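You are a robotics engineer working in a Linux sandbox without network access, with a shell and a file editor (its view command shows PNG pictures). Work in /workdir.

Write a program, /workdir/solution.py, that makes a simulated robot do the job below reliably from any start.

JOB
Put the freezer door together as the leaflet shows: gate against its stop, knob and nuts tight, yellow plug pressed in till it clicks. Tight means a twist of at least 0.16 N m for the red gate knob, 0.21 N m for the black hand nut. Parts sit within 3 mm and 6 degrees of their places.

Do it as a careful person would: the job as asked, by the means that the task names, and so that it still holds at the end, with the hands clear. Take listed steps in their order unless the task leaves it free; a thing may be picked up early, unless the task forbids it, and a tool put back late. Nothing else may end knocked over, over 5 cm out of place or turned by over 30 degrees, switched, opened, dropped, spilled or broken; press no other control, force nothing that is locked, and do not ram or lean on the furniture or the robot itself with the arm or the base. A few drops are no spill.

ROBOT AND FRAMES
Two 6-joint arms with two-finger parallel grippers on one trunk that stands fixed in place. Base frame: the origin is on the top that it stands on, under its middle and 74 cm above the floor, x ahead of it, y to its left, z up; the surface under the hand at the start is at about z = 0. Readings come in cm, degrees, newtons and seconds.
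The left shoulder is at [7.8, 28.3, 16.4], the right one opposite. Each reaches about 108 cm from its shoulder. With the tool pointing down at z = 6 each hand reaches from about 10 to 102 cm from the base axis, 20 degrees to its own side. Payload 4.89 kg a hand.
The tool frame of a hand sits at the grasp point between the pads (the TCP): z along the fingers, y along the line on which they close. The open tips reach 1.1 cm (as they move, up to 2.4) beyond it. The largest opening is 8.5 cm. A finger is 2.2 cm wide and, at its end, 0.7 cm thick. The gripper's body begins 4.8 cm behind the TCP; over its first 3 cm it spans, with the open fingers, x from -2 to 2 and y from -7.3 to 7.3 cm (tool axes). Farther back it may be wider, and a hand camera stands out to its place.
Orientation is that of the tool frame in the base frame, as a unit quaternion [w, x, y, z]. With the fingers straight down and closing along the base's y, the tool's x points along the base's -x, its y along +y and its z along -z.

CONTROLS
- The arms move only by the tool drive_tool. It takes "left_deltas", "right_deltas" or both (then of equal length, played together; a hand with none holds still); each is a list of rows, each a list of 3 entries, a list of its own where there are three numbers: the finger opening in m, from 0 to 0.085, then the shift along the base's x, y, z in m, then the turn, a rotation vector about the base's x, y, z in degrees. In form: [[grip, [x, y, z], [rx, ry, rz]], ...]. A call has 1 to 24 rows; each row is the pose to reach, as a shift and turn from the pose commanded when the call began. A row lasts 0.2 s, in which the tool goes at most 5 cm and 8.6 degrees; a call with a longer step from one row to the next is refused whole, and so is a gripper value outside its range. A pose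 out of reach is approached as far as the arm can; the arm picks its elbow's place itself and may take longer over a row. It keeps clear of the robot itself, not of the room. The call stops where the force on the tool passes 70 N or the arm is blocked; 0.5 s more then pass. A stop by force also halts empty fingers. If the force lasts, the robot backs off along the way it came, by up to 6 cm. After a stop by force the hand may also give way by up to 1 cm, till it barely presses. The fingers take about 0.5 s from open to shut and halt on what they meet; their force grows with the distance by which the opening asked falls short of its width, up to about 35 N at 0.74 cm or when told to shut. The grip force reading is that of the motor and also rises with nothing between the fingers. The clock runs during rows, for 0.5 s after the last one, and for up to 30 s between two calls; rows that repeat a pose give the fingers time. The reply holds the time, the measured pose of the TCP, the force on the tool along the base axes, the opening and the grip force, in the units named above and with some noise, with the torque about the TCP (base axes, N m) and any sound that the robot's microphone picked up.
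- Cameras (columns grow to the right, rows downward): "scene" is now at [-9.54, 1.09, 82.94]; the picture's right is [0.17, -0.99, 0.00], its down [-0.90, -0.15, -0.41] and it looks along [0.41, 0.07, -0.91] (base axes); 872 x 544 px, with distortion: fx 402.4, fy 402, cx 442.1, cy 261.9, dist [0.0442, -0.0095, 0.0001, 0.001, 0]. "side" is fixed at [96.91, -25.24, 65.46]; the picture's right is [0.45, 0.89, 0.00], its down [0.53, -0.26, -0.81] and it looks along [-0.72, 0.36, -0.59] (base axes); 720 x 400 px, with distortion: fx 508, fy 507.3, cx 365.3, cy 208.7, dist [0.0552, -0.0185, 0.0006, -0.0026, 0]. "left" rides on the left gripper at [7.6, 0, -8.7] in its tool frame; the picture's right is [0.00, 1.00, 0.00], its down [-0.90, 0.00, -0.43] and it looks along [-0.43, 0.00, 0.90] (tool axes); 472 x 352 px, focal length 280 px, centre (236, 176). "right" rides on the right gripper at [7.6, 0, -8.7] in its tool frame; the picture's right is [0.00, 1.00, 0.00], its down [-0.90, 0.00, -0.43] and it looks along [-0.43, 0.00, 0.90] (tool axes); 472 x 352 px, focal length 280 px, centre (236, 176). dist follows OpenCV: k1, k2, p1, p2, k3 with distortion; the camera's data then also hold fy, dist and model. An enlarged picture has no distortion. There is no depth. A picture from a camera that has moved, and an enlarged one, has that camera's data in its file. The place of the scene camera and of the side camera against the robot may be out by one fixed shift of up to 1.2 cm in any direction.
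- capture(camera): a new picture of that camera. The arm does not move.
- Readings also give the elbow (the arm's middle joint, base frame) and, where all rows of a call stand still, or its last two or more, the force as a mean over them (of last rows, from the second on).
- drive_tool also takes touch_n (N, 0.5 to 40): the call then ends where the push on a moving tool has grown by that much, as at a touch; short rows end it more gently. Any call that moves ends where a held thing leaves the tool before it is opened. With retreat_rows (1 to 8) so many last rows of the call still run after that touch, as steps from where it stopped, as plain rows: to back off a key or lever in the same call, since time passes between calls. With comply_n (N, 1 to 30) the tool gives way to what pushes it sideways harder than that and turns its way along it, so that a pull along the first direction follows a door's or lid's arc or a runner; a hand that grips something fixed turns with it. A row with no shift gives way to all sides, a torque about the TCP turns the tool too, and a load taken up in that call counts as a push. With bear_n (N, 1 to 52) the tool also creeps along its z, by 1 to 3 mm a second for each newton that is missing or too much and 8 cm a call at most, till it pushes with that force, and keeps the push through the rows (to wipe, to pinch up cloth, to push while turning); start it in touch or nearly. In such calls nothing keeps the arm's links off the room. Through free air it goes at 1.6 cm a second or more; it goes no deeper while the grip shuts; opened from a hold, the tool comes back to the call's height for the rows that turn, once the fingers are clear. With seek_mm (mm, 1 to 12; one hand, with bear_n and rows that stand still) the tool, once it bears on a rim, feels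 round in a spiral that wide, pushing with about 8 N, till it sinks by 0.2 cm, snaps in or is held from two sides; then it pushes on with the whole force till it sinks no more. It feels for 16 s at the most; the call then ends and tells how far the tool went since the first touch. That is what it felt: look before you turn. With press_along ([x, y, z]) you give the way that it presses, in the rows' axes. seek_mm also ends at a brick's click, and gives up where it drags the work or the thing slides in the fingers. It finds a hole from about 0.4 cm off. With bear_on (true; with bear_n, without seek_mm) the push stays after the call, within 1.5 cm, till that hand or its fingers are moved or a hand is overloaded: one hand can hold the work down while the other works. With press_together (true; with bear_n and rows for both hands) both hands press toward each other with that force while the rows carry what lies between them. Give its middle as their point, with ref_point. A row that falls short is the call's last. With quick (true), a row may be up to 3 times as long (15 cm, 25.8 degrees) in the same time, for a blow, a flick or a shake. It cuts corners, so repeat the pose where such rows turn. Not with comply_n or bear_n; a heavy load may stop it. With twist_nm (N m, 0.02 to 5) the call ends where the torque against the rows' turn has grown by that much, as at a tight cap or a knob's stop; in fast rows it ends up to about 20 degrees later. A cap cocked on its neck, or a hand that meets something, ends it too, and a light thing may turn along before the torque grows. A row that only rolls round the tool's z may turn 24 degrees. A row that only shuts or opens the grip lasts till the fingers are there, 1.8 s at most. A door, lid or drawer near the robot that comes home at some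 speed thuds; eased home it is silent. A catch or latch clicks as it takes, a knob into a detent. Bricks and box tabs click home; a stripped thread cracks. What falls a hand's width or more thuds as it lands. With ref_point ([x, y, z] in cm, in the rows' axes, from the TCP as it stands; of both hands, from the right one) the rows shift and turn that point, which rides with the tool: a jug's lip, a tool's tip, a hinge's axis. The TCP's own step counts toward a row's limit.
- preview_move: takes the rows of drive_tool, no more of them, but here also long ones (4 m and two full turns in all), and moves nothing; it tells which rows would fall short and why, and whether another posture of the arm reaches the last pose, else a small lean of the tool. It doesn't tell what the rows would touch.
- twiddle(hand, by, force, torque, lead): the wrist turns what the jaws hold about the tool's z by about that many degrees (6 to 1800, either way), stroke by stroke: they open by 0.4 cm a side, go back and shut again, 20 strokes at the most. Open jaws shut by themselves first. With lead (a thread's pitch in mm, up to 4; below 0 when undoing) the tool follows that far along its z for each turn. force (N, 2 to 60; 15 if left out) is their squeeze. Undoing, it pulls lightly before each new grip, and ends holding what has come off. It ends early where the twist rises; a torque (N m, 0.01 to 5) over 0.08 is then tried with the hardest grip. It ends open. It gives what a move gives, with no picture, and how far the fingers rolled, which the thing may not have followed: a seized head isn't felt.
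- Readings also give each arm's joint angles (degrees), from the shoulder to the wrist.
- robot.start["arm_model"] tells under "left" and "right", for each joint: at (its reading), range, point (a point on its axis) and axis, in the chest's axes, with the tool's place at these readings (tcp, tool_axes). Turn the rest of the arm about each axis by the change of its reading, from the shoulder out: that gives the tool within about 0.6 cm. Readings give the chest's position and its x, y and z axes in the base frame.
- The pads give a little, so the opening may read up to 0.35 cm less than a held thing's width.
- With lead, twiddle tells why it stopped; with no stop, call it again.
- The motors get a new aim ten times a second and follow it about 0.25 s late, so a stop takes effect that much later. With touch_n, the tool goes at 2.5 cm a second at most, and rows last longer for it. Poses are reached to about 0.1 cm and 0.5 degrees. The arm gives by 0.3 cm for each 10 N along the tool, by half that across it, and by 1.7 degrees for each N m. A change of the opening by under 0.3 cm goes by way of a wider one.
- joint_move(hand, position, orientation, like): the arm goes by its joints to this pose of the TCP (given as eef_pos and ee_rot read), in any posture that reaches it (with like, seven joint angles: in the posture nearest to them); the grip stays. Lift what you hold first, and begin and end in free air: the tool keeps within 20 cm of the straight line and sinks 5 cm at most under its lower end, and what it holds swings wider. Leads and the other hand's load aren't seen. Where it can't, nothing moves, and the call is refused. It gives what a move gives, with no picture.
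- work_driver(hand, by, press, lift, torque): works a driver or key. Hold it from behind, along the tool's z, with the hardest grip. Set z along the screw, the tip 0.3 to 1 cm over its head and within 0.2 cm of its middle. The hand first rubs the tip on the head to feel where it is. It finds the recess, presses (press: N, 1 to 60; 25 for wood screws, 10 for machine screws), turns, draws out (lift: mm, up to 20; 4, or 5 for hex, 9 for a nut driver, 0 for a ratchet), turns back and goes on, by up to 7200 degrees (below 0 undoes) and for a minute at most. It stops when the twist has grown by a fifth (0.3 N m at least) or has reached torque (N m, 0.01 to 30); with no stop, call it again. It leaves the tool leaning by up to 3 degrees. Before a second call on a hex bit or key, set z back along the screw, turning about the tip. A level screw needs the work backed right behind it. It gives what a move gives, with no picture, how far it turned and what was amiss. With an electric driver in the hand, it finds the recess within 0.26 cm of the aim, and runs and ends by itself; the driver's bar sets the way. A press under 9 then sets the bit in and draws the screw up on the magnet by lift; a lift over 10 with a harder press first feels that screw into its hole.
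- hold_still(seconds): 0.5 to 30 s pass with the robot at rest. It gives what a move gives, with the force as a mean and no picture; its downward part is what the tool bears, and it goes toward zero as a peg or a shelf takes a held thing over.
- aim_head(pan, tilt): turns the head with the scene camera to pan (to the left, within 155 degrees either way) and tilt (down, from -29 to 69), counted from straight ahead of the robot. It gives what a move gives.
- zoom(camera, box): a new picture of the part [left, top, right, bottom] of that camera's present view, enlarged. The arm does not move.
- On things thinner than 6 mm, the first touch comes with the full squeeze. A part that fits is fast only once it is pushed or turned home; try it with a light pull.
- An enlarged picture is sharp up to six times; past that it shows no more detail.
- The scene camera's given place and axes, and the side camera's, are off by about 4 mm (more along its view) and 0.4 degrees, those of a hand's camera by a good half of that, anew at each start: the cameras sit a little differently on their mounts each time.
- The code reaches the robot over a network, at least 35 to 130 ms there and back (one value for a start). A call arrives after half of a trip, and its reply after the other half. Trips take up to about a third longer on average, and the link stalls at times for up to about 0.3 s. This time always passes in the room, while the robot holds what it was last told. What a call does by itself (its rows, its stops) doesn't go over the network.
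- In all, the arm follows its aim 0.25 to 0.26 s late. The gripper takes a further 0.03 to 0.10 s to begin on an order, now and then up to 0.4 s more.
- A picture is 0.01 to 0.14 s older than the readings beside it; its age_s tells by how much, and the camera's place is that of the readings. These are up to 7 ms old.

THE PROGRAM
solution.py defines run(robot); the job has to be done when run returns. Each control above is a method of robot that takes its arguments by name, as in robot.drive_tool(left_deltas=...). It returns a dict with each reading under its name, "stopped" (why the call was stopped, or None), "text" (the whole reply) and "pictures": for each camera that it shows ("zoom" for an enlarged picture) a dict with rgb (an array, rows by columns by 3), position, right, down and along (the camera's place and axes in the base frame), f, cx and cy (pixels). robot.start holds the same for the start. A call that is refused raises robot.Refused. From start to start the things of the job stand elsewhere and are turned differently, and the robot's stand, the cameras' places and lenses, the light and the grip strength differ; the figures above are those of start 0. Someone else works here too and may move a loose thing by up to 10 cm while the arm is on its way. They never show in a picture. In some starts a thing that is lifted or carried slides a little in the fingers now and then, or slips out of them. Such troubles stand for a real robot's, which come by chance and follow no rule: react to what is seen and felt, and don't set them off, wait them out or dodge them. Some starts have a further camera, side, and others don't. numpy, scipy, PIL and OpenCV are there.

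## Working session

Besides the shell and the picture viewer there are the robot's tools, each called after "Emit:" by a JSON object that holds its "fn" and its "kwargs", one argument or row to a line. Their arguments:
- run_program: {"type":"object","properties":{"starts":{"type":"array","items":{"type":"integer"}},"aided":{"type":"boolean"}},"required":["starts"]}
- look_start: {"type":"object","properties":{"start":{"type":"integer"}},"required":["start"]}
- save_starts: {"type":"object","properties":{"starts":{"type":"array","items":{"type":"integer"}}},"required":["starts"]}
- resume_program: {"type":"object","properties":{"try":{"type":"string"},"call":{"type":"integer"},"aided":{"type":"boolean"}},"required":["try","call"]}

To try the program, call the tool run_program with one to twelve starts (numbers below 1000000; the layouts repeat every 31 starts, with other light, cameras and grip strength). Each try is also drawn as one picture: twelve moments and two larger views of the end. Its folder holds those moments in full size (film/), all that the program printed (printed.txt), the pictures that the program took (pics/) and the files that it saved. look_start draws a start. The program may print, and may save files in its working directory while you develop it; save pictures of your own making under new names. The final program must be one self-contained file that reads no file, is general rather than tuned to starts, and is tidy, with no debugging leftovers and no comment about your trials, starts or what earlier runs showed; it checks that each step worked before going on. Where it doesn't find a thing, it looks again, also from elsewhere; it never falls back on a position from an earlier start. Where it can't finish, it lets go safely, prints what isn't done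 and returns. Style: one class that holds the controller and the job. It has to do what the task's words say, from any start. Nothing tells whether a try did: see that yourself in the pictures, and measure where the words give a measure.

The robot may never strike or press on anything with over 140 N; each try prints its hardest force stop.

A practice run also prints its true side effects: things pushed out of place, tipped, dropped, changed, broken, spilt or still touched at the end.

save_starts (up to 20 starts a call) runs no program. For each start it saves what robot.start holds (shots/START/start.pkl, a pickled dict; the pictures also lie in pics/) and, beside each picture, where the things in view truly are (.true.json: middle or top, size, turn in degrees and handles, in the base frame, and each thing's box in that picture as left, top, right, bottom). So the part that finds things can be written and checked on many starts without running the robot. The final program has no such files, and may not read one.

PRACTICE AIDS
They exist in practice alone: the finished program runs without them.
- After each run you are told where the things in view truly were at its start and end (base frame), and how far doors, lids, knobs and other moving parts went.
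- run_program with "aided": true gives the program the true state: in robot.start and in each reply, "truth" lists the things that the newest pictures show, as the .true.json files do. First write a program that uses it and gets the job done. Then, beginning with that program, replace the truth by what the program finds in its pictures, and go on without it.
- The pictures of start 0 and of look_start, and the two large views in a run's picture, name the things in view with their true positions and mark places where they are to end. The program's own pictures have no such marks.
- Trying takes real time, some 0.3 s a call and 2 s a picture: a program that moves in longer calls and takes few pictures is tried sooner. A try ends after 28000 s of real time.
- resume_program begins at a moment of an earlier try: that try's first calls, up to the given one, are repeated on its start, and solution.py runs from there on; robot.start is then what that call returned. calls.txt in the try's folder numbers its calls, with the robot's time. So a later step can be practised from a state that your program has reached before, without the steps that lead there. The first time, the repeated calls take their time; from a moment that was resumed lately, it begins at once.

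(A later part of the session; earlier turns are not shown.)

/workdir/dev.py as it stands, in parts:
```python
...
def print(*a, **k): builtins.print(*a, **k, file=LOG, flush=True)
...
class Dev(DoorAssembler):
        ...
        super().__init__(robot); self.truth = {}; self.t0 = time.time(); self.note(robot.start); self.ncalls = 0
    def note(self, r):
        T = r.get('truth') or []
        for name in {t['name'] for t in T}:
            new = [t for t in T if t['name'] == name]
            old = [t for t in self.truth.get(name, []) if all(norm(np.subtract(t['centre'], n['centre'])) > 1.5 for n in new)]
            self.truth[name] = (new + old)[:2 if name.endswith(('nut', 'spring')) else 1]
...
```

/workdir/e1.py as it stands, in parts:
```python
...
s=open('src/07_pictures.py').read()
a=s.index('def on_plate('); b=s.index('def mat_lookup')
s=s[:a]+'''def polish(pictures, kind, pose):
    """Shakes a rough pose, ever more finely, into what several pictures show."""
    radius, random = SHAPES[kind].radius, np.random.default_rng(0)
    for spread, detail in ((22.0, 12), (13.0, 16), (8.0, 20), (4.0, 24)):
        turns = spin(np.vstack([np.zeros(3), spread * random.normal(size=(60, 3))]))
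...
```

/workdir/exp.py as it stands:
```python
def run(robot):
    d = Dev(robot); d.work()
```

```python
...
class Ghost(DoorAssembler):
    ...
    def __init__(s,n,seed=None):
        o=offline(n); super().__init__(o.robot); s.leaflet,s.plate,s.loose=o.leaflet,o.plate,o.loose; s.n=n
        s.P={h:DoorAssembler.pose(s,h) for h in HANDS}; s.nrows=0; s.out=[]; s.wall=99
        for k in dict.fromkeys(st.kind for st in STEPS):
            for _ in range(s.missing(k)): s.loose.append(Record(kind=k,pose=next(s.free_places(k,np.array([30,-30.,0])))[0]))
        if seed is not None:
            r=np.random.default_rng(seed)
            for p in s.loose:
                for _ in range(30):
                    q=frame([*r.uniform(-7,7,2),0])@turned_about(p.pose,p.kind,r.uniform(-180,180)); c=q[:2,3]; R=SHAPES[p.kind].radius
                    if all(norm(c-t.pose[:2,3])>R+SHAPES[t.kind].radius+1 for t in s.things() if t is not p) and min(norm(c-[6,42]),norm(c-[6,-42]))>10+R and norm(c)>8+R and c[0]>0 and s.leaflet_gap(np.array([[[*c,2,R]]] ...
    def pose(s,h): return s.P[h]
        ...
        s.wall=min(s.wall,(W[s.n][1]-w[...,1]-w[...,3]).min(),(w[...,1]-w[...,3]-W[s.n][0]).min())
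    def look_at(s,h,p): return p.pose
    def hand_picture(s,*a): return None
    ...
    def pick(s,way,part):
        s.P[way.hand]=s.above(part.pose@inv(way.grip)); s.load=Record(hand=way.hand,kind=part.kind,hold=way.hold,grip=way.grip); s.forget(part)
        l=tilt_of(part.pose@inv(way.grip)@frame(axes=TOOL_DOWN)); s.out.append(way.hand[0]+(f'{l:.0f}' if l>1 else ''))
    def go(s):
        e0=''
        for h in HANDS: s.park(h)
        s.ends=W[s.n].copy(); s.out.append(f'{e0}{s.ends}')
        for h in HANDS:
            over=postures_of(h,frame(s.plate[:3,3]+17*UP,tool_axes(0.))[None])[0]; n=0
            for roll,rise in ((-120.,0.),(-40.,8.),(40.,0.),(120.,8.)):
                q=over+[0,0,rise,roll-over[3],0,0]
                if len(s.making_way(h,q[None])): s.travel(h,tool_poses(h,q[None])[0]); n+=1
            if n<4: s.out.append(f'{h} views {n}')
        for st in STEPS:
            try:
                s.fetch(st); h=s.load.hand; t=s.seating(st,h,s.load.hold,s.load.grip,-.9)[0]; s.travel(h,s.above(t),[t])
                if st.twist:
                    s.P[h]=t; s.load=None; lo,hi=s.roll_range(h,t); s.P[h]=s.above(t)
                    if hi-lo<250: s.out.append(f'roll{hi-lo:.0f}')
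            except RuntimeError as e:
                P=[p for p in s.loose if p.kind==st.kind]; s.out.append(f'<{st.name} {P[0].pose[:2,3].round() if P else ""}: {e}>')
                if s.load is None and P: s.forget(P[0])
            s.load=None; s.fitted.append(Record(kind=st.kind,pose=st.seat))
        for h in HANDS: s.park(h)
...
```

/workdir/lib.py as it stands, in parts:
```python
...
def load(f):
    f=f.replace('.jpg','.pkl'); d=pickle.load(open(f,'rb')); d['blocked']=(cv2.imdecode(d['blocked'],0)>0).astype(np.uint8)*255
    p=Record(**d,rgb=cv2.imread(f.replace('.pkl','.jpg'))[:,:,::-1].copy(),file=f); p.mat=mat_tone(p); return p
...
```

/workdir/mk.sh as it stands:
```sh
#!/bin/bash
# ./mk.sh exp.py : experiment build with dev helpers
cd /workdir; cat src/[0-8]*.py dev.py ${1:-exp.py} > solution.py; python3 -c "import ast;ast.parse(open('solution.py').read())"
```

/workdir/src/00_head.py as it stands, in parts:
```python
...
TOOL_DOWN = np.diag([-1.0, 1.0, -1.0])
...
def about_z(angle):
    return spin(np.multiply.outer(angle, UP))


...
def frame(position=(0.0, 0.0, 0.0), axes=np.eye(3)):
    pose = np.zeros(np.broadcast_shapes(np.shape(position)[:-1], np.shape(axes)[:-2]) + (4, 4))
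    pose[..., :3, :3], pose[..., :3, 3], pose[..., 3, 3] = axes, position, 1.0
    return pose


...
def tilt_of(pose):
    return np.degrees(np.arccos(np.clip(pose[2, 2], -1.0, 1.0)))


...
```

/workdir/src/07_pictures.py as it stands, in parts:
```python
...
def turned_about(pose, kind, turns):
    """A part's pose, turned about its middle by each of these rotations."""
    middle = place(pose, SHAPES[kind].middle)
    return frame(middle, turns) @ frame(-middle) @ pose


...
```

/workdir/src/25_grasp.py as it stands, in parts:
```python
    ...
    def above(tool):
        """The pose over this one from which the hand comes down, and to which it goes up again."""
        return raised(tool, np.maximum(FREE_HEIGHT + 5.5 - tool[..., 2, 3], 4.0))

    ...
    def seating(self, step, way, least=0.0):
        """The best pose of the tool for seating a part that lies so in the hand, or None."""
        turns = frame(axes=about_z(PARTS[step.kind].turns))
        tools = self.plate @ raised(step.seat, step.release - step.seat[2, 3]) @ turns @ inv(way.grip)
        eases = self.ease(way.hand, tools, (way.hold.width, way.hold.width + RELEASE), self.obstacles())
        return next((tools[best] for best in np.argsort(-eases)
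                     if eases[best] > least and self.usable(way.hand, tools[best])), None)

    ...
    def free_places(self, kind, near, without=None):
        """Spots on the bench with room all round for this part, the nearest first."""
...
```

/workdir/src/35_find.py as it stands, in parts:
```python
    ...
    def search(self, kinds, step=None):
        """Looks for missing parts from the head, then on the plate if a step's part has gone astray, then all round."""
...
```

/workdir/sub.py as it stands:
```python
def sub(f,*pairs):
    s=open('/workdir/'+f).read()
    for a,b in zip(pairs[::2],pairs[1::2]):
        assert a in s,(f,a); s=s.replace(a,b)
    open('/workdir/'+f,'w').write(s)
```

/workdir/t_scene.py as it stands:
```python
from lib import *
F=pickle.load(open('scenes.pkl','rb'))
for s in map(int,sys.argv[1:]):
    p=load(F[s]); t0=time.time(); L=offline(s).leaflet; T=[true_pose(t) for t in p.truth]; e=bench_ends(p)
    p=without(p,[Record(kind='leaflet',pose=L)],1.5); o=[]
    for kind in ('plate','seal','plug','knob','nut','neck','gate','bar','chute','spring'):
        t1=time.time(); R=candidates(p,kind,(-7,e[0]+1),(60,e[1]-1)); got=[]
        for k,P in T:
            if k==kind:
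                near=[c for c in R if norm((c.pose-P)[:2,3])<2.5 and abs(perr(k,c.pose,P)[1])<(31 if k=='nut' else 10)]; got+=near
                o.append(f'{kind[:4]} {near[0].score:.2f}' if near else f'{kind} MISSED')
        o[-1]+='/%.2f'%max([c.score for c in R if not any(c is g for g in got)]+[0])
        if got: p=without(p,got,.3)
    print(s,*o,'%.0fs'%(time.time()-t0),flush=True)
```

```bash
cd /workdir
cat > /tmp/e4.py <<'EOF'
from sub import sub
sub('ghost.py',"np.array([30,-30.,0])))[0]))","np.array([30,-30.,0]))[0]),on_mat=True))","pose=next(s.free_places(k,","pose=frame(s.free_places(k,",
"turned_about(p.pose,p.kind,r.uniform(-180,180))","turned_about(p.pose,p.kind,about_z(r.uniform(-180,180)))",
"def look_at(s,h,p): return p.pose","def look_at(s,h,p): return True\n    def search(s,*a): pass",
"s.P[way.hand]=s.above(part.pose@inv(way.grip)); s.load=Record(hand=way.hand,kind=part.kind,hold=way.hold,grip=way.grip)","s.P[way.hand]=s.above(way.tool); s.load=way",
"l=tilt_of(part.pose@inv(way.grip)@frame(axes=TOOL_DOWN)); s.out.append(way.hand[0]+(f'{l:.0f}' if l>1 else ''))","l=way.lean; s.out.append(way.hand[0]+(f'{l:.0f}' if l else ''))",
"s.seating(st,h,s.load.hold,s.load.grip,-.9)[0]","s.seating(st,s.load,-.9)")
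EOF
./py /tmp/e4.py
(./py ghost.py - 0 1 2 3 4 5 6 7 8 9 10 11 12 13 14 15 16 17 18 19 20 > g1.txt 2>&1 &) ; timeout 560 ./py t_scene.py 0 1 2 3 4 5 6 7 8 9 10 11 12 13 14 15 16 17 18 19 20; cat g1.txt
```

```text
0 plat 0.62/0.17 seal 0.86/0.07 plug 0.66/0.00 knob 0.69/0.00 nut 0.86 nut 0.88/0.35 neck 0.68/0.20 gate 0.78/0.21 bar 0.80/0.38 chut 0.65/0.20 spri 0.57 spri 0.56/0.19 15s
1 plat 0.60/0.19 seal 0.83/0.07 plug 0.74/0.00 knob 0.69/0.00 nut 0.79 nut 0.83/0.32 neck 0.72/0.19 gate 0.80/0.20 bar 0.87/0.18 chut 0.46/0.20 spri 0.60 spri 0.62/0.19 13s
2 plat 0.66/0.21 seal 0.76/0.08 plug 0.56/0.00 knob 0.67/0.00 nut 0.80 nut 0.77/0.35 neck 0.83/0.18 gate 0.80/0.25 bar 0.80/0.23 chut 0.67/0.20 spri 0.21 spri 0.54/0.19 25s
3 plat 0.60/0.19 seal 0.81/0.07 plug 0.60/0.00 knob 0.63/0.00 nut 0.85 nut 0.83/0.38 neck 0.66/0.24 gate 0.80/0.32 bar 0.76/0.26 chut 0.42/0.35 spri 0.59 spri 0.49/0.22 18s
4 plat 0.59/0.20 seal 0.82/0.07 plug 0.71/0.00 knob 0.80/0.00 nut 0.83 nut 0.83/0.38 neck 0.73/0.18 gate 0.78/0.21 bar 0.75/0.32 chut 0.58/0.20 spri 0.60 spri 0.55/0.23 16s
5 plat 0.62/0.18 seal 0.89/0.06 plug 0.75/0.00 knob 0.74/0.00 nut 0.85 nut 0.86/0.37 neck 0.72/0.19 gate 0.81/0.20 bar 0.81/0.21 chut 0.46/0.19 spri 0.65 spri 0.68/0.19 14s
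6 plat 0.61/0.18 seal 0.79/0.07 plug 0.69/0.00 knob 0.70/0.00 nut 0.83 nut 0.86/0.29 neck 0.76/0.22 gate 0.80/0.26 bar 0.86/0.22 chut 0.51/0.22 spri 0.57 spri 0.57/0.22 18s
7 plat 0.56/0.19 seal 0.84/0.06 plug 0.79/0.00 knob 0.72/0.00 nut 0.82 nut 0.83/0.34 neck 0.68/0.20 gate 0.78/0.21 bar 0.81/0.22 chut 0.66/0.23 spri 0.62 spri 0.51/0.20 16s
8 plat 0.62/0.20 seal 0.79/0.07 plug 0.68/0.00 knob 0.75/0.00 nut 0.84 nut 0.82/0.33 neck 0.74/0.19 gate 0.81/0.22 bar 0.90/0.21 chut 0.67/0.21 spri 0.58 spri 0.64/0.24 20s
9 plat 0.58/0.18 seal 0.73/0.07 plug 0.60/0.00 knob 0.74/0.00 nut 0.86 nut 0.84/0.37 neck 0.44/0.20 gate 0.76/0.25 bar 0.87/0.32 chut 0.56/0.19 spri 0.54 spri 0.65/0.19 16s
10 plat 0.60/0.19 seal 0.87/0.07 plug 0.66/0.00 knob 0.77/0.00 nut 0.84 nut 0.83/0.32 neck 0.70/0.22 gate 0.79/0.32 bar 0.89/0.34 chut 0.59/0.38 spri 0.55 spri 0.60/0.19 17s
11 plat 0.64/0.19 seal 0.86/0.06 plug 0.74/0.00 knob 0.83/0.00 nut 0.84 nut 0.85/0.31 neck 0.76/0.20 gate 0.79/0.26 bar 0.82/0.34 chut 0.52/0.23 spri 0.66 spri 0.62/0.20 17s
12 plat 0.61/0.19 seal 0.87/0.18 plug 0.78/0.00 knob 0.79/0.00 nut 0.85 nut 0.84/0.32 neck 0.80/0.20 gate 0.85/0.25 bar 0.83/0.25 chut 0.60/0.28 spri 0.68 spri 0.39/0.23 18s
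13 plat 0.60/0.20 seal 0.83/0.07 plug 0.60/0.00 knob 0.67/0.00 nut 0.80 nut 0.81/0.33 neck 0.59/0.19 gate 0.80/0.23 bar 0.89/0.25 chut 0.63/0.25 spri 0.61 spri 0.59/0.20 20s
14 plat 0.60/0.15 seal 0.57/0.06 plug 0.53/0.00 knob 0.70/0.00 nut 0.82 nut 0.82/0.39 neck 0.71/0.19 gate 0.80/0.23 bar 0.87/0.19 chut 0.46/0.31 spri 0.52 spri 0.64/0.20 17s
15 plat 0.57/0.19 seal 0.89/0.07 plug 0.69/0.00 knob 0.72/0.00 nut 0.80 nut 0.84/0.33 neck 0.68/0.27 gate 0.81/0.26 bar 0.84/0.35 chut 0.48/0.42 spri 0.63 spri 0.54/0.20 17s
16 plat 0.57/0.18 seal 0.85/0.07 plug 0.77/0.00 knob 0.78/0.00 nut 0.84 nut 0.82/0.33 neck 0.72/0.23 gate 0.82/0.23 bar 0.85/0.26 chut 0.54/0.29 spri 0.59 spri 0.61/0.19 15s
17 plat 0.54/0.17 seal 0.88/0.07 plug 0.74/0.00 knob 0.76/0.00 nut 0.82 nut 0.85/0.32 neck 0.74/0.25 gate 0.78/0.22 bar 0.82/0.20 chut 0.45/0.30 spri 0.67 spri 0.60/0.19 14s
18 plat 0.59/0.19 seal 0.83/0.15 plug 0.74/0.00 knob 0.67/0.00 nut 0.80 nut 0.81/0.37 neck 0.72/0.18 gate 0.83/0.23 bar 0.76/0.22 chut 0.49/0.20 spri 0.57 spri 0.58/0.19 16s
19 plat 0.54/0.18 seal 0.87/0.07 plug 0.74/0.00 knob 0.78/0.00 nut 0.84 nut 0.78/0.33 neck 0.74/0.24 gate 0.79/0.31 bar 0.89/0.24 chut 0.73/0.34 spri 0.54 spri 0.65/0.19 15s
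20 plat 0.59/0.19 seal 0.82/0.07 plug 0.68/0.00 knob 0.73/0.00 nut 0.85 nut 0.85/0.33 neck 0.42/0.20 gate 0.76/0.26 bar 0.86/0.27 chut 0.57/0.21 spri 0.22 spri 0.62/0.21 15s
0 [-52.  80.] r r l l l l l l l l r l rows 511 wall4.8 7s
1 [-67.  63.] l r l l r-35 l r l r l r r rows 613 wall4.6 9s
2 [-65.  66.] r-35 r r r-35 r r r-35 r r r r r r r-35 r rows 539 wall4.1 12s
3 [-71.  61.] r r l l l r r-35 r l l l l r rows 533 wall5.0 8s
4 [-62.  70.] l r20 r r l l r l l l r r rows 563 wall6.1 7s
5 [-66.  65.] r r l l l l20 l l r l r r rows 494 wall8.0 7s
6 [-66.  67.] l r l l-20 l r r l r r r r rows 534 wall7.4 6s
7 [-61.  69.] l l l r l l l r r r r r rows 548 wall4.7 6s
8 [-68.  65.] l r l l r l r r l r r rows 539 wall5.1 6s
9 [-72.  61.] l-35 l r l l r l r l l r r rows 583 wall5.0 9s
10 [-62.  70.] l l r l r r r r r l r rows 525 wall6.7 6s
11 [-72.  59.] l r r l l l r r r r-20 l r rows 564 wall4.8 8s
12 [-71.  60.] r r l l l r-35 r l r l r r rows 576 wall4.6 7s
13 [-72.  59.] r r r l l l l l l l35 l r rows 456 wall5.6 8s
14 [-78.  55.] l-35 r l r l l l r-20 l r r r r rows 606 wall-1.9 12s
15 [-62.  70.] r l l r r-35 r l l20 l l l l r rows 518 wall4.6 11s
16 [-57.  74.] l r r r r r l r l l r rows 525 wall4.5 7s
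17 [-61.  70.] r l l l l r r l l r r rows 483 wall5.0 7s
18 [-66.  64.] r r20 r l l l r r l l l l-20 l r rows 606 wall7.3 12s
19 [-61.  69.] r r r r l r r l20 l l20 l l l-20 l r rows 590 wall4.9 15s
20 [-67.  66.] l r r l r r r l r l l r rows 576 wall4.8 6s
```

Emit:
{"fn": "run_program", "kwargs": {
  "starts": [10,12,2,7,13,18,14,20],
  "aided": true
}}

```text
start 10: the program crashed; ended at 55 s after 39 calls; force stops 0; side effects: none; picture: runs/029_start10/film.png
truly, at the start (base frame, cm): round steel door plate middle [37.4, 4.9, 4.0], turned 83.0 degrees; red port seal middle [13.1, 11.3, 0.8], turned 144.0 degrees; white slide gate middle [39.5, 31.9, 1.8], turned -176.0 degrees; pressure bar middle [7.7, -16.4, 0.6], turned 95.0 degrees; gate spring middle [37.8, -29.6, 1.0], turned 42.0 degrees; gate spring middle [34.6, -26.1, 1.0], turned -178.0 degrees; steel chute middle [16.9, 30.3, 2.5], turned 51.0 degrees; steel filler neck middle [14.4, -2.1, 2.4], turned -127.0 degrees; black hand nut middle [24.0, -19.6, 0.9], turned 75.0 degrees; black hand nut middle [36.5, -40.2, 0.9], turned 84.0 degrees; red gate knob middle [28.7, 28.7, 1.5], turned -158.0 degrees; yellow filler plug middle [47.0, -20.5, 1.4], turned 123.0 degrees; door leaflet middle [65.1, 1.5, 13.3], turned -88.0 degrees
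truly, at the end (base frame, cm): round steel door plate middle [37.4, 4.9, 4.0], turned 83.0 degrees; red port seal middle [13.1, 11.3, 0.8], turned 144.0 degrees; white slide gate middle [39.5, 31.9, 1.8], turned -176.0 degrees; pressure bar middle [7.7, -16.4, 0.6], turned 95.0 degrees; gate spring middle [37.8, -29.6, 1.0], turned 42.0 degrees; gate spring middle [34.6, -26.1, 1.0], turned -178.0 degrees; steel chute middle [16.9, 30.3, 2.5], turned 51.0 degrees; steel filler neck middle [14.4, -2.1, 2.4], turned -127.0 degrees; black hand nut middle [24.0, -19.6, 0.9], turned 75.0 degrees; black hand nut middle [36.5, -40.2, 0.9], turned 84.0 degrees; red gate knob middle [28.7, 28.7, 1.5], turned -158.0 degrees; yellow filler plug middle [47.0, -20.5, 1.4], turned 123.0 degrees; door leaflet middle [65.1, 1.5, 13.3], turned -88.0 degrees
Traceback (most recent call last):
  File "solution.py", line 1837, in run
    d = Dev(robot); d.work()
                    ~~~~~~^^
  File "solution.py", line 1721, in work
    self.persist(self.survey, 3)
    ~~~~~~~~~~~~^^^^^^^^^^^^^^^^
  File "solution.py", line 1702, in persist
    return action()
  File "solution.py", line 1830, in survey
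    super().survey(); self.calibrated = True; print('survey ends', self.ends, 'shift', self.scene_shift[:2, 3], [(q.kind, round(q.score, 2)) for q in self.loose if q.score < .45], [k for k in SEARCH_ORDER if self.missing(k)],
    ~~~~~~~~~~~~~~^^
  File "solution.py", line 1296, in survey
    self.collect(scene, SEARCH_ORDER)
    ~~~~~~~~~~~~^^^^^^^^^^^^^^^^^^^^^
  File "solution.py", line 1257, in collect
    self.note(candidates(self.bench_view(picture), kind, *self.bench_corners(), self.tilts(kind)), least)
    ~~~~~~~~~^^^^^^^^^^^^^^^^^^^^^^^^^^^^^^^^^^^^^^^^^^^^^^^^^^^^^^^^^^^^^^^^^^^^^^^^^^^^^^^^^^^^^^^^^^^^
TypeError: Dev.note() takes 2 positional arguments but 3 were given

start 12: the program crashed; ended at 47 s after 39 calls; force stops 0; side effects: none; picture: runs/029_start12/film.png
truly, at the start (base frame, cm): round steel door plate middle [28.8, -5.9, 4.0], turned -90.0 degrees; red port seal middle [20.0, 13.6, 0.8], turned -87.0 degrees; white slide gate middle [3.1, 18.6, 1.8], turned 59.0 degrees; pressure bar middle [3.0, -21.3, 0.6], turned 2.0 degrees; gate spring middle [12.9, -20.7, 1.0], turned 80.0 degrees; gate spring middle [9.6, 3.2, 1.0], turned 34.0 degrees; steel chute middle [34.8, 26.1, 2.5], turned 79.0 degrees; steel filler neck middle [32.9, -35.6, 2.4], turned 95.0 degrees; black hand nut middle [24.8, -28.9, 0.9], turned 176.0 degrees; black hand nut middle [33.7, -45.7, 0.9], turned 164.0 degrees; red gate knob middle [40.4, 14.5, 1.5], turned -99.0 degrees; yellow filler plug middle [37.6, -28.9, 1.4], turned -102.0 degrees; door leaflet middle [58.1, -4.1, 13.3], turned -85.0 degrees
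truly, at the end (base frame, cm): round steel door plate middle [28.8, -5.9, 4.0], turned -90.0 degrees; red port seal middle [20.0, 13.6, 0.8], turned -87.0 degrees; white slide gate middle [3.1, 18.6, 1.8], turned 59.0 degrees; pressure bar middle [3.0, -21.3, 0.6], turned 2.0 degrees; gate spring middle [12.9, -20.7, 1.0], turned 80.0 degrees; gate spring middle [9.6, 3.2, 1.0], turned 34.0 degrees; steel chute middle [34.8, 26.1, 2.5], turned 79.0 degrees; steel filler neck middle [32.9, -35.6, 2.4], turned 95.0 degrees; black hand nut middle [24.8, -28.9, 0.9], turned 176.0 degrees; black hand nut middle [33.7, -45.7, 0.9], turned 164.0 degrees; red gate knob middle [40.4, 14.5, 1.5], turned -99.0 degrees; yellow filler plug middle [37.6, -28.9, 1.4], turned -102.0 degrees; door leaflet middle [58.1, -4.1, 13.3], turned -85.0 degrees
Traceback (most recent call last):
  File "solution.py", line 1837, in run
    d = Dev(robot); d.work()
                    ~~~~~~^^
  File "solution.py", line 1721, in work
    self.persist(self.survey, 3)
    ~~~~~~~~~~~~^^^^^^^^^^^^^^^^
  File "solution.py", line 1702, in persist
    return action()
  File "solution.py", line 1830, in survey
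    super().survey(); self.calibrated = True; print('survey ends', self.ends, 'shift', self.scene_shift[:2, 3], [(q.kind, round(q.score, 2)) for q in self.loose if q.score < .45], [k for k in SEARCH_ORDER if self.missing(k)],
    ~~~~~~~~~~~~~~^^
  File "solution.py", line 1296, in survey
    self.collect(scene, SEARCH_ORDER)
    ~~~~~~~~~~~~^^^^^^^^^^^^^^^^^^^^^
  File "solution.py", line 1257, in collect
    self.note(candidates(self.bench_view(picture), kind, *self.bench_corners(), self.tilts(kind)), least)
    ~~~~~~~~~^^^^^^^^^^^^^^^^^^^^^^^^^^^^^^^^^^^^^^^^^^^^^^^^^^^^^^^^^^^^^^^^^^^^^^^^^^^^^^^^^^^^^^^^^^^^
TypeError: Dev.note() takes 2 positional arguments but 3 were given

start 2: the program crashed; ended at 56 s after 39 calls; force stops 0; side effects: none; picture: runs/029_start2/film.png
truly, at the start (base frame, cm): round steel door plate middle [29.5, 3.6, 4.0], turned -2.0 degrees; red port seal middle [7.2, -26.1, 0.8], turned -17.0 degrees; white slide gate middle [36.6, -19.0, 1.8], turned 169.0 degrees; pressure bar middle [3.6, 26.8, 0.6], turned -166.0 degrees; gate spring middle [9.2, 1.1, 1.0], turned 133.0 degrees; gate spring middle [22.2, 26.4, 1.0], turned -176.0 degrees; steel chute middle [29.9, -29.3, 2.5], turned -2.0 degrees; steel filler neck middle [25.1, 43.4, 2.4], turned 53.0 degrees; black hand nut middle [31.2, 31.0, 0.9], turned -150.0 degrees; black hand nut middle [15.9, 25.2, 0.9], turned -6.0 degrees; red gate knob middle [-0.4, -15.2, 1.5], turned -63.0 degrees; yellow filler plug middle [8.0, 7.4, 1.4], turned -165.0 degrees
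truly, at the end (base frame, cm): round steel door plate middle [29.5, 3.6, 4.0], turned -2.0 degrees; red port seal middle [7.2, -26.1, 0.8], turned -17.0 degrees; white slide gate middle [36.6, -19.0, 1.8], turned 169.0 degrees; pressure bar middle [3.6, 26.8, 0.6], turned -166.0 degrees; gate spring middle [9.2, 1.1, 1.0], turned 133.0 degrees; gate spring middle [22.2, 26.4, 1.0], turned -176.0 degrees; steel chute middle [29.9, -29.3, 2.5], turned -2.0 degrees; steel filler neck middle [25.1, 43.4, 2.4], turned 53.0 degrees; black hand nut middle [31.2, 31.0, 0.9], turned -150.0 degrees; black hand nut middle [15.9, 25.2, 0.9], turned -6.0 degrees; red gate knob middle [-0.4, -15.2, 1.5], turned -63.0 degrees; yellow filler plug middle [8.0, 7.4, 1.4], turned -165.0 degrees
Traceback (most recent call last):
  File "solution.py", line 1837, in run
    d = Dev(robot); d.work()
                    ~~~~~~^^
  File "solution.py", line 1721, in work
    self.persist(self.survey, 3)
    ~~~~~~~~~~~~^^^^^^^^^^^^^^^^
  File "solution.py", line 1702, in persist
    return action()
  File "solution.py", line 1830, in survey
    super().survey(); self.calibrated = True; print('survey ends', self.ends, 'shift', self.scene_shift[:2, 3], [(q.kind, round(q.score, 2)) for q in self.loose if q.score < .45], [k for k in SEARCH_ORDER if self.missing(k)],
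    ~~~~~~~~~~~~~~^^
  File "solution.py", line 1296, in survey
    self.collect(scene, SEARCH_ORDER)
    ~~~~~~~~~~~~^^^^^^^^^^^^^^^^^^^^^
  File "solution.py", line 1257, in collect
    self.note(candidates(self.bench_view(picture), kind, *self.bench_corners(), self.tilts(kind)), least)
    ~~~~~~~~~^^^^^^^^^^^^^^^^^^^^^^^^^^^^^^^^^^^^^^^^^^^^^^^^^^^^^^^^^^^^^^^^^^^^^^^^^^^^^^^^^^^^^^^^^^^^
TypeError: Dev.note() takes 2 positional arguments but 3 were given

start 7: the program crashed; ended at 52 s after 39 calls; force stops 0; side effects: none; picture: runs/029_start7/film.png
truly, at the start (base frame, cm): round steel door plate middle [30.6, 4.5, 4.0], turned -89.0 degrees; red port seal middle [3.3, 10.2, 0.8], turned 48.0 degrees; white slide gate middle [33.8, 46.3, 1.8], turned 37.0 degrees; pressure bar middle [27.9, -23.6, 0.6], turned 92.0 degrees; gate spring middle [9.5, -5.8, 1.0], turned -71.0 degrees; gate spring middle [45.7, -1.0, 1.0], turned -132.0 degrees; steel chute middle [3.8, 27.9, 2.5], turned 134.0 degrees; steel filler neck middle [44.3, -18.2, 2.4], turned -66.0 degrees; black hand nut middle [19.1, -30.7, 0.9], turned 37.0 degrees; black hand nut middle [38.5, -28.5, 0.9], turned -55.0 degrees; red gate knob middle [31.9, 25.7, 1.5], turned -141.0 degrees; yellow filler plug middle [36.1, -18.1, 1.4], turned -75.0 degrees; door leaflet middle [61.8, 3.0, 13.3], turned -99.0 degrees; glove carton middle [68.0, 51.0, 6.0], turned -95.0 degrees
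truly, at the end (base frame, cm): round steel door plate middle [30.6, 4.5, 4.0], turned -89.0 degrees; red port seal middle [3.3, 10.2, 0.8], turned 48.0 degrees; white slide gate middle [33.8, 46.3, 1.8], turned 37.0 degrees; pressure bar middle [27.9, -23.6, 0.6], turned 92.0 degrees; gate spring middle [9.5, -5.8, 1.0], turned -71.0 degrees; gate spring middle [45.7, -1.0, 1.0], turned -132.0 degrees; steel chute middle [3.8, 27.9, 2.5], turned 134.0 degrees; steel filler neck middle [44.3, -18.2, 2.4], turned -66.0 degrees; black hand nut middle [19.1, -30.7, 0.9], turned 37.0 degrees; black hand nut middle [38.5, -28.5, 0.9], turned -55.0 degrees; red gate knob middle [31.9, 25.7, 1.5], turned -141.0 degrees; yellow filler plug middle [36.1, -18.1, 1.4], turned -75.0 degrees; door leaflet middle [61.8, 3.0, 13.3], turned -99.0 degrees
Traceback (most recent call last):
  File "solution.py", line 1837, in run
    d = Dev(robot); d.work()
                    ~~~~~~^^
  File "solution.py", line 1721, in work
    self.persist(self.survey, 3)
    ~~~~~~~~~~~~^^^^^^^^^^^^^^^^
  File "solution.py", line 1702, in persist
    return action()
  File "solution.py", line 1830, in survey
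    super().survey(); self.calibrated = True; print('survey ends', self.ends, 'shift', self.scene_shift[:2, 3], [(q.kind, round(q.score, 2)) for q in self.loose if q.score < .45], [k for k in SEARCH_ORDER if self.missing(k)],
    ~~~~~~~~~~~~~~^^
  File "solution.py", line 1296, in survey
    self.collect(scene, SEARCH_ORDER)
    ~~~~~~~~~~~~^^^^^^^^^^^^^^^^^^^^^
  File "solution.py", line 1257, in collect
    self.note(candidates(self.bench_view(picture), kind, *self.bench_corners(), self.tilts(kind)), least)
    ~~~~~~~~~^^^^^^^^^^^^^^^^^^^^^^^^^^^^^^^^^^^^^^^^^^^^^^^^^^^^^^^^^^^^^^^^^^^^^^^^^^^^^^^^^^^^^^^^^^^^
TypeError: Dev.note() takes 2 positional arguments but 3 were given

start 13: the program crashed; ended at 53 s after 39 calls; force stops 0; side effects: none; picture: runs/029_start13/film.png
truly, at the start (base frame, cm): round steel door plate middle [28.2, -5.3, 4.0], turned 93.0 degrees; red port seal middle [22.5, 36.0, 0.8], turned 157.0 degrees; white slide gate middle [9.4, 21.8, 1.8], turned 100.0 degrees; pressure bar middle [9.7, -28.2, 0.6], turned 122.0 degrees; gate spring middle [27.1, -24.5, 1.0], turned -46.0 degrees; gate spring middle [17.8, -25.7, 1.0], turned -61.0 degrees; steel chute middle [27.7, 26.3, 2.5], turned 103.0 degrees; steel filler neck middle [18.6, -47.1, 2.4], turned 52.0 degrees; black hand nut middle [28.3, -39.8, 0.9], turned -67.0 degrees; black hand nut middle [24.9, -33.7, 0.9], turned 129.0 degrees; red gate knob middle [22.6, 15.8, 1.5], turned 66.0 degrees; yellow filler plug middle [47.7, -34.2, 1.4], turned 135.0 degrees; door leaflet middle [57.9, 1.4, 13.3], turned -83.0 degrees; glove carton middle [63.0, 41.0, 6.0], turned -95.0 degrees
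truly, at the end (base frame, cm): round steel door plate middle [28.2, -5.3, 4.0], turned 93.0 degrees; red port seal middle [22.5, 36.0, 0.8], turned 157.0 degrees; white slide gate middle [9.4, 21.8, 1.8], turned 100.0 degrees; pressure bar middle [9.7, -28.2, 0.6], turned 122.0 degrees; gate spring middle [27.1, -24.5, 1.0], turned -46.0 degrees; gate spring middle [17.8, -25.7, 1.0], turned -61.0 degrees; steel chute middle [27.7, 26.3, 2.5], turned 103.0 degrees; steel filler neck middle [18.6, -47.1, 2.4], turned 52.0 degrees; black hand nut middle [28.3, -39.8, 0.9], turned -67.0 degrees; black hand nut middle [24.9, -33.7, 0.9], turned 129.0 degrees; red gate knob middle [22.6, 15.8, 1.5], turned 66.0 degrees; yellow filler plug middle [47.7, -34.2, 1.4], turned 135.0 degrees; door leaflet middle [57.9, 1.4, 13.3], turned -83.0 degrees
Traceback (most recent call last):
  File "solution.py", line 1837, in run
    d = Dev(robot); d.work()
                    ~~~~~~^^
  File "solution.py", line 1721, in work
    self.persist(self.survey, 3)
    ~~~~~~~~~~~~^^^^^^^^^^^^^^^^
  File "solution.py", line 1702, in persist
    return action()
  File "solution.py", line 1830, in survey
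    super().survey(); self.calibrated = True; print('survey ends', self.ends, 'shift', self.scene_shift[:2, 3], [(q.kind, round(q.score, 2)) for q in self.loose if q.score < .45], [k for k in SEARCH_ORDER if self.missing(k)],
    ~~~~~~~~~~~~~~^^
  File "solution.py", line 1296, in survey
    self.collect(scene, SEARCH_ORDER)
    ~~~~~~~~~~~~^^^^^^^^^^^^^^^^^^^^^
  File "solution.py", line 1257, in collect
    self.note(candidates(self.bench_view(picture), kind, *self.bench_corners(), self.tilts(kind)), least)
    ~~~~~~~~~^^^^^^^^^^^^^^^^^^^^^^^^^^^^^^^^^^^^^^^^^^^^^^^^^^^^^^^^^^^^^^^^^^^^^^^^^^^^^^^^^^^^^^^^^^^^
TypeError: Dev.note() takes 2 positional arguments but 3 were given

start 18: the program crashed; ended at 51 s after 39 calls; force stops 0; side effects: none; picture: runs/029_start18/film.png
truly, at the start (base frame, cm): round steel door plate middle [25.0, -3.6, 4.0], turned -90.0 degrees; red port seal middle [14.0, 17.8, 0.8], turned -145.0 degrees; white slide gate middle [4.8, 28.6, 1.8], turned 67.0 degrees; pressure bar middle [4.1, -29.8, 0.6], turned 32.0 degrees; gate spring middle [35.0, -22.4, 1.0], turned -88.0 degrees; gate spring middle [40.1, -10.9, 1.0], turned -141.0 degrees; steel chute middle [32.3, 33.1, 2.5], turned -81.0 degrees; steel filler neck middle [4.8, -11.1, 2.4], turned 146.0 degrees; black hand nut middle [19.6, -25.8, 0.9], turned -79.0 degrees; black hand nut middle [24.6, -22.6, 0.9], turned 90.0 degrees; red gate knob middle [23.0, 14.0, 1.5], turned -95.0 degrees; yellow filler plug middle [30.3, -20.9, 1.4], turned 88.0 degrees; door leaflet middle [55.5, -7.8, 13.3], turned -99.0 degrees; glove carton middle [63.0, 46.0, 6.0], turned -95.0 degrees
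truly, at the end (base frame, cm): round steel door plate middle [25.0, -3.6, 4.0], turned -90.0 degrees; red port seal middle [14.0, 17.8, 0.8], turned -145.0 degrees; white slide gate middle [4.8, 28.6, 1.8], turned 67.0 degrees; pressure bar middle [4.1, -29.8, 0.6], turned 32.0 degrees; gate spring middle [35.0, -22.4, 1.0], turned -88.0 degrees; gate spring middle [40.1, -10.9, 1.0], turned -141.0 degrees; steel chute middle [32.3, 33.1, 2.5], turned -81.0 degrees; steel filler neck middle [4.8, -11.1, 2.4], turned 146.0 degrees; black hand nut middle [19.6, -25.8, 0.9], turned -79.0 degrees; black hand nut middle [24.6, -22.6, 0.9], turned 90.0 degrees; red gate knob middle [23.0, 14.0, 1.5], turned -95.0 degrees; yellow filler plug middle [30.3, -20.9, 1.4], turned 88.0 degrees; door leaflet middle [55.5, -7.8, 13.3], turned -99.0 degrees
Traceback (most recent call last):
  File "solution.py", line 1837, in run
    d = Dev(robot); d.work()
                    ~~~~~~^^
  File "solution.py", line 1721, in work
    self.persist(self.survey, 3)
    ~~~~~~~~~~~~^^^^^^^^^^^^^^^^
  File "solution.py", line 1702, in persist
    return action()
  File "solution.py", line 1830, in survey
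    super().survey(); self.calibrated = True; print('survey ends', self.ends, 'shift', self.scene_shift[:2, 3], [(q.kind, round(q.score, 2)) for q in self.loose if q.score < .45], [k for k in SEARCH_ORDER if self.missing(k)],
    ~~~~~~~~~~~~~~^^
  File "solution.py", line 1296, in survey
    self.collect(scene, SEARCH_ORDER)
    ~~~~~~~~~~~~^^^^^^^^^^^^^^^^^^^^^
  File "solution.py", line 1257, in collect
    self.note(candidates(self.bench_view(picture), kind, *self.bench_corners(), self.tilts(kind)), least)
    ~~~~~~~~~^^^^^^^^^^^^^^^^^^^^^^^^^^^^^^^^^^^^^^^^^^^^^^^^^^^^^^^^^^^^^^^^^^^^^^^^^^^^^^^^^^^^^^^^^^^^
TypeError: Dev.note() takes 2 positional arguments but 3 were given

start 14: the program crashed; ended at 54 s after 40 calls; force stops 0; side effects: none; picture: runs/029_start14/film.png
truly, at the start (base frame, cm): round steel door plate middle [33.1, -6.0, 4.0], turned -85.0 degrees; red port seal middle [10.4, -2.5, 0.8], turned 90.0 degrees; white slide gate middle [29.1, 28.0, 1.8], turned -102.0 degrees; pressure bar middle [23.6, -29.8, 0.6], turned 147.0 degrees; gate spring middle [22.3, -37.5, 1.0], turned -124.0 degrees; gate spring middle [32.6, -37.6, 1.0], turned -98.0 degrees; steel chute middle [15.5, 16.2, 2.5], turned -5.0 degrees; steel filler neck middle [38.8, -34.6, 2.4], turned -5.0 degrees; black hand nut middle [26.3, -45.7, 0.9], turned -158.0 degrees; black hand nut middle [44.1, -44.0, 0.9], turned -91.0 degrees; red gate knob middle [22.3, 11.4, 1.5], turned -98.0 degrees; yellow filler plug middle [34.3, -26.6, 1.4], turned 177.0 degrees; door leaflet middle [64.0, -18.2, 13.3], turned -90.0 degrees
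truly, at the end (base frame, cm): round steel door plate middle [33.1, -6.0, 4.0], turned -85.0 degrees; red port seal middle [10.4, -2.5, 0.8], turned 90.0 degrees; white slide gate middle [29.1, 28.0, 1.8], turned -102.0 degrees; pressure bar middle [23.6, -29.8, 0.6], turned 147.0 degrees; gate spring middle [22.3, -37.5, 1.0], turned -124.0 degrees; gate spring middle [32.6, -37.6, 1.0], turned -98.0 degrees; steel chute middle [15.5, 16.2, 2.5], turned -5.0 degrees; steel filler neck middle [38.8, -34.6, 2.4], turned -5.0 degrees; black hand nut middle [26.3, -45.7, 0.9], turned -158.0 degrees; black hand nut middle [44.1, -44.0, 0.9], turned -91.0 degrees; red gate knob middle [22.3, 11.4, 1.5], turned -98.0 degrees; yellow filler plug middle [34.3, -26.6, 1.4], turned 177.0 degrees; door leaflet middle [64.0, -18.2, 13.3], turned -90.0 degrees
Traceback (most recent call last):
  File "solution.py", line 1837, in run
    d = Dev(robot); d.work()
                    ~~~~~~^^
  File "solution.py", line 1721, in work
    self.persist(self.survey, 3)
    ~~~~~~~~~~~~^^^^^^^^^^^^^^^^
  File "solution.py", line 1702, in persist
    return action()
  File "solution.py", line 1830, in survey
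    super().survey(); self.calibrated = True; print('survey ends', self.ends, 'shift', self.scene_shift[:2, 3], [(q.kind, round(q.score, 2)) for q in self.loose if q.score < .45], [k for k in SEARCH_ORDER if self.missing(k)],
    ~~~~~~~~~~~~~~^^
  File "solution.py", line 1296, in survey
    self.collect(scene, SEARCH_ORDER)
    ~~~~~~~~~~~~^^^^^^^^^^^^^^^^^^^^^
  File "solution.py", line 1257, in collect
    self.note(candidates(self.bench_view(picture), kind, *self.bench_corners(), self.tilts(kind)), least)
    ~~~~~~~~~^^^^^^^^^^^^^^^^^^^^^^^^^^^^^^^^^^^^^^^^^^^^^^^^^^^^^^^^^^^^^^^^^^^^^^^^^^^^^^^^^^^^^^^^^^^^
TypeError: Dev.note() takes 2 positional arguments but 3 were given

start 20: the program crashed; ended at 50 s after 39 calls; force stops 0; side effects: none; picture: runs/029_start20/film.png
truly, at the start (base frame, cm): round steel door plate middle [29.3, 0.1, 4.0], turned -92.0 degrees; red port seal middle [28.2, 24.1, 0.8], turned 18.0 degrees; white slide gate middle [8.7, 28.7, 1.8], turned 51.0 degrees; pressure bar middle [27.7, -21.3, 0.6], turned 35.0 degrees; gate spring middle [49.6, -1.4, 1.0], turned -139.0 degrees; gate spring middle [11.6, -7.4, 1.0], turned -23.0 degrees; steel chute middle [43.9, 19.1, 2.5], turned 15.0 degrees; steel filler neck middle [47.2, 5.2, 2.4], turned -177.0 degrees; black hand nut middle [24.6, -29.9, 0.9], turned -57.0 degrees; black hand nut middle [41.4, -32.6, 0.9], turned -100.0 degrees; red gate knob middle [38.2, 30.7, 1.5], turned -40.0 degrees; yellow filler plug middle [41.3, -24.8, 1.4], turned -110.0 degrees; door leaflet middle [62.8, -6.5, 13.3], turned -91.0 degrees
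truly, at the end (base frame, cm): round steel door plate middle [29.3, 0.1, 4.0], turned -92.0 degrees; red port seal middle [28.2, 24.1, 0.8], turned 18.0 degrees; white slide gate middle [8.7, 28.7, 1.8], turned 51.0 degrees; pressure bar middle [27.7, -21.3, 0.6], turned 35.0 degrees; gate spring middle [49.6, -1.4, 1.0], turned -139.0 degrees; gate spring middle [11.6, -7.4, 1.0], turned -23.0 degrees; steel chute middle [43.9, 19.1, 2.5], turned 15.0 degrees; steel filler neck middle [47.2, 5.2, 2.4], turned -177.0 degrees; black hand nut middle [24.6, -29.9, 0.9], turned -57.0 degrees; black hand nut middle [41.4, -32.6, 0.9], turned -100.0 degrees; red gate knob middle [38.2, 30.7, 1.5], turned -40.0 degrees; yellow filler plug middle [41.3, -24.8, 1.4], turned -110.0 degrees; door leaflet middle [62.8, -6.5, 13.3], turned -91.0 degrees
Traceback (most recent call last):
  File "solution.py", line 1837, in run
    d = Dev(robot); d.work()
                    ~~~~~~^^
  File "solution.py", line 1721, in work
    self.persist(self.survey, 3)
    ~~~~~~~~~~~~^^^^^^^^^^^^^^^^
  File "solution.py", line 1702, in persist
    return action()
  File "solution.py", line 1830, in survey
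    super().survey(); self.calibrated = True; print('survey ends', self.ends, 'shift', self.scene_shift[:2, 3], [(q.kind, round(q.score, 2)) for q in self.loose if q.score < .45], [k for k in SEARCH_ORDER if self.missing(k)],
    ~~~~~~~~~~~~~~^^
  File "solution.py", line 1296, in survey
    self.collect(scene, SEARCH_ORDER)
    ~~~~~~~~~~~~^^^^^^^^^^^^^^^^^^^^^
  File "solution.py", line 1257, in collect
    self.note(candidates(self.bench_view(picture), kind, *self.bench_corners(), self.tilts(kind)), least)
    ~~~~~~~~~^^^^^^^^^^^^^^^^^^^^^^^^^^^^^^^^^^^^^^^^^^^^^^^^^^^^^^^^^^^^^^^^^^^^^^^^^^^^^^^^^^^^^^^^^^^^
TypeError: Dev.note() takes 2 positional arguments but 3 were given
```

```bash
cd /workdir; sed -i 's/self\.note(/self.learn(/g; s/def note(self, r)/def learn(self, r)/' dev.py; ./mk.sh
cat > /tmp/t.py <<'EOF'
import ast
t=ast.parse(open('/workdir/solution.py').read())
C={c.name:{f.name for f in c.body if isinstance(f,ast.FunctionDef)}|{x.id for a in c.body if isinstance(a,ast.Assign) for x in a.targets} for c in t.body if isinstance(c,ast.ClassDef)}
print(C['Dev']&C['DoorAssembler'])
for c in t.body:
    if isinstance(c,ast.ClassDef):
        A={n.attr for n in ast.walk(c) if isinstance(n,ast.Attribute) and isinstance(n.value,ast.Name) and n.value.id=='self' and isinstance(n.ctx,ast.Store)}
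        U={n.attr for n in ast.walk(c) if isinstance(n,ast.Attribute) and isinstance(n.value,ast.Name) and n.value.id=='self' and isinstance(n.ctx,ast.Load)}
        C[c.name+'A']=A; print(c.name,'clash',A&(C['DoorAssembler']),'undefined',U-A-C[c.name]-C['DoorAssembler']-C['DoorAssemblerA'])
print(C['DevA']&C['DoorAssemblerA'])
import builtins
G={n.name for n in t.body if isinstance(n,(ast.FunctionDef,ast.ClassDef))}|{n.id for n in ast.walk(t) if isinstance(n,ast.Name) and isinstance(n.ctx,ast.Store)}|{a.arg for a in ast.walk(t) if isinstance(a,ast.arg)}|{(a.asname or a.name) for a in ast.walk(t) if isinstance(a,ast.alias)}|{n.name for n in ast.walk(t) if isinstance(n,(ast.FunctionDef,ast.ExceptHandler))}
L={n.id for n in ast.walk(t) if isinstance(n,ast.Name) and isinstance(n.ctx,ast.Load)}
print('unknown',L-G-set(dir(builtins)),'unused',{n.name for n in t.body if isinstance(n,ast.FunctionDef)}-L)
EOF
cp /tmp/t.py lint.py; ./py lint.py; rm -rf runs/029_*
```

```text
{'call', 'balk', 'survey', 'scene_picture', 'assemble', 'pick', '__init__', 'hand_picture', 'trace'}
DoorAssembler clash set() undefined set()
Dev clash set() undefined set()
{'leaflet', 'plate', 'load', 'loose'}
unknown set() unused {'run'}
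```

Emit:
{"fn": "run_program", "kwargs": {
  "starts": [10],
  "aided": true
}}

```text
start 10: the program ran to its end; ended at 1012 s after 609 calls; force stops 0; side effects: none; picture: runs/030_start10/film.png
truly, at the start (base frame, cm): round steel door plate middle [37.4, 4.9, 4.0], turned 83.0 degrees; red port seal middle [13.1, 11.3, 0.8], turned 144.0 degrees; white slide gate middle [39.5, 31.9, 1.8], turned -176.0 degrees; pressure bar middle [7.7, -16.4, 0.6], turned 95.0 degrees; gate spring middle [37.8, -29.6, 1.0], turned 42.0 degrees; gate spring middle [34.6, -26.1, 1.0], turned -178.0 degrees; steel chute middle [16.9, 30.3, 2.5], turned 51.0 degrees; steel filler neck middle [14.4, -2.1, 2.4], turned -127.0 degrees; black hand nut middle [24.0, -19.6, 0.9], turned 75.0 degrees; black hand nut middle [36.5, -40.2, 0.9], turned 84.0 degrees; red gate knob middle [28.7, 28.7, 1.5], turned -158.0 degrees; yellow filler plug middle [47.0, -20.5, 1.4], turned 123.0 degrees; door leaflet middle [65.1, 1.5, 13.3], turned -88.0 degrees
truly, at the end (base frame, cm): round steel door plate middle [37.3, 4.9, 4.0], turned 83.0 degrees; red port seal middle [42.3, 5.4, 1.8], turned -65.0 degrees; white slide gate middle [40.9, 5.7, 4.4], turned 82.0 degrees; pressure bar middle [42.2, 5.4, 3.8], turned 83.0 degrees; gate spring middle [43.0, 10.7, 5.4], turned 87.0 degrees; gate spring middle [41.6, 0.3, 5.4], turned -125.0 degrees; steel chute middle [47.2, 4.9, 4.2], turned 83.0 degrees; steel filler neck middle [29.3, 7.1, 3.5], turned -102.0 degrees; black hand nut middle [41.6, 0.2, 7.3], turned 54.0 degrees; black hand nut middle [42.9, 10.8, 7.3], turned 135.0 degrees; red gate knob middle [37.7, 6.1, 6.7], turned -161.0 degrees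; yellow filler plug middle [29.3, 7.1, 6.6], turned 177.0 degrees
```

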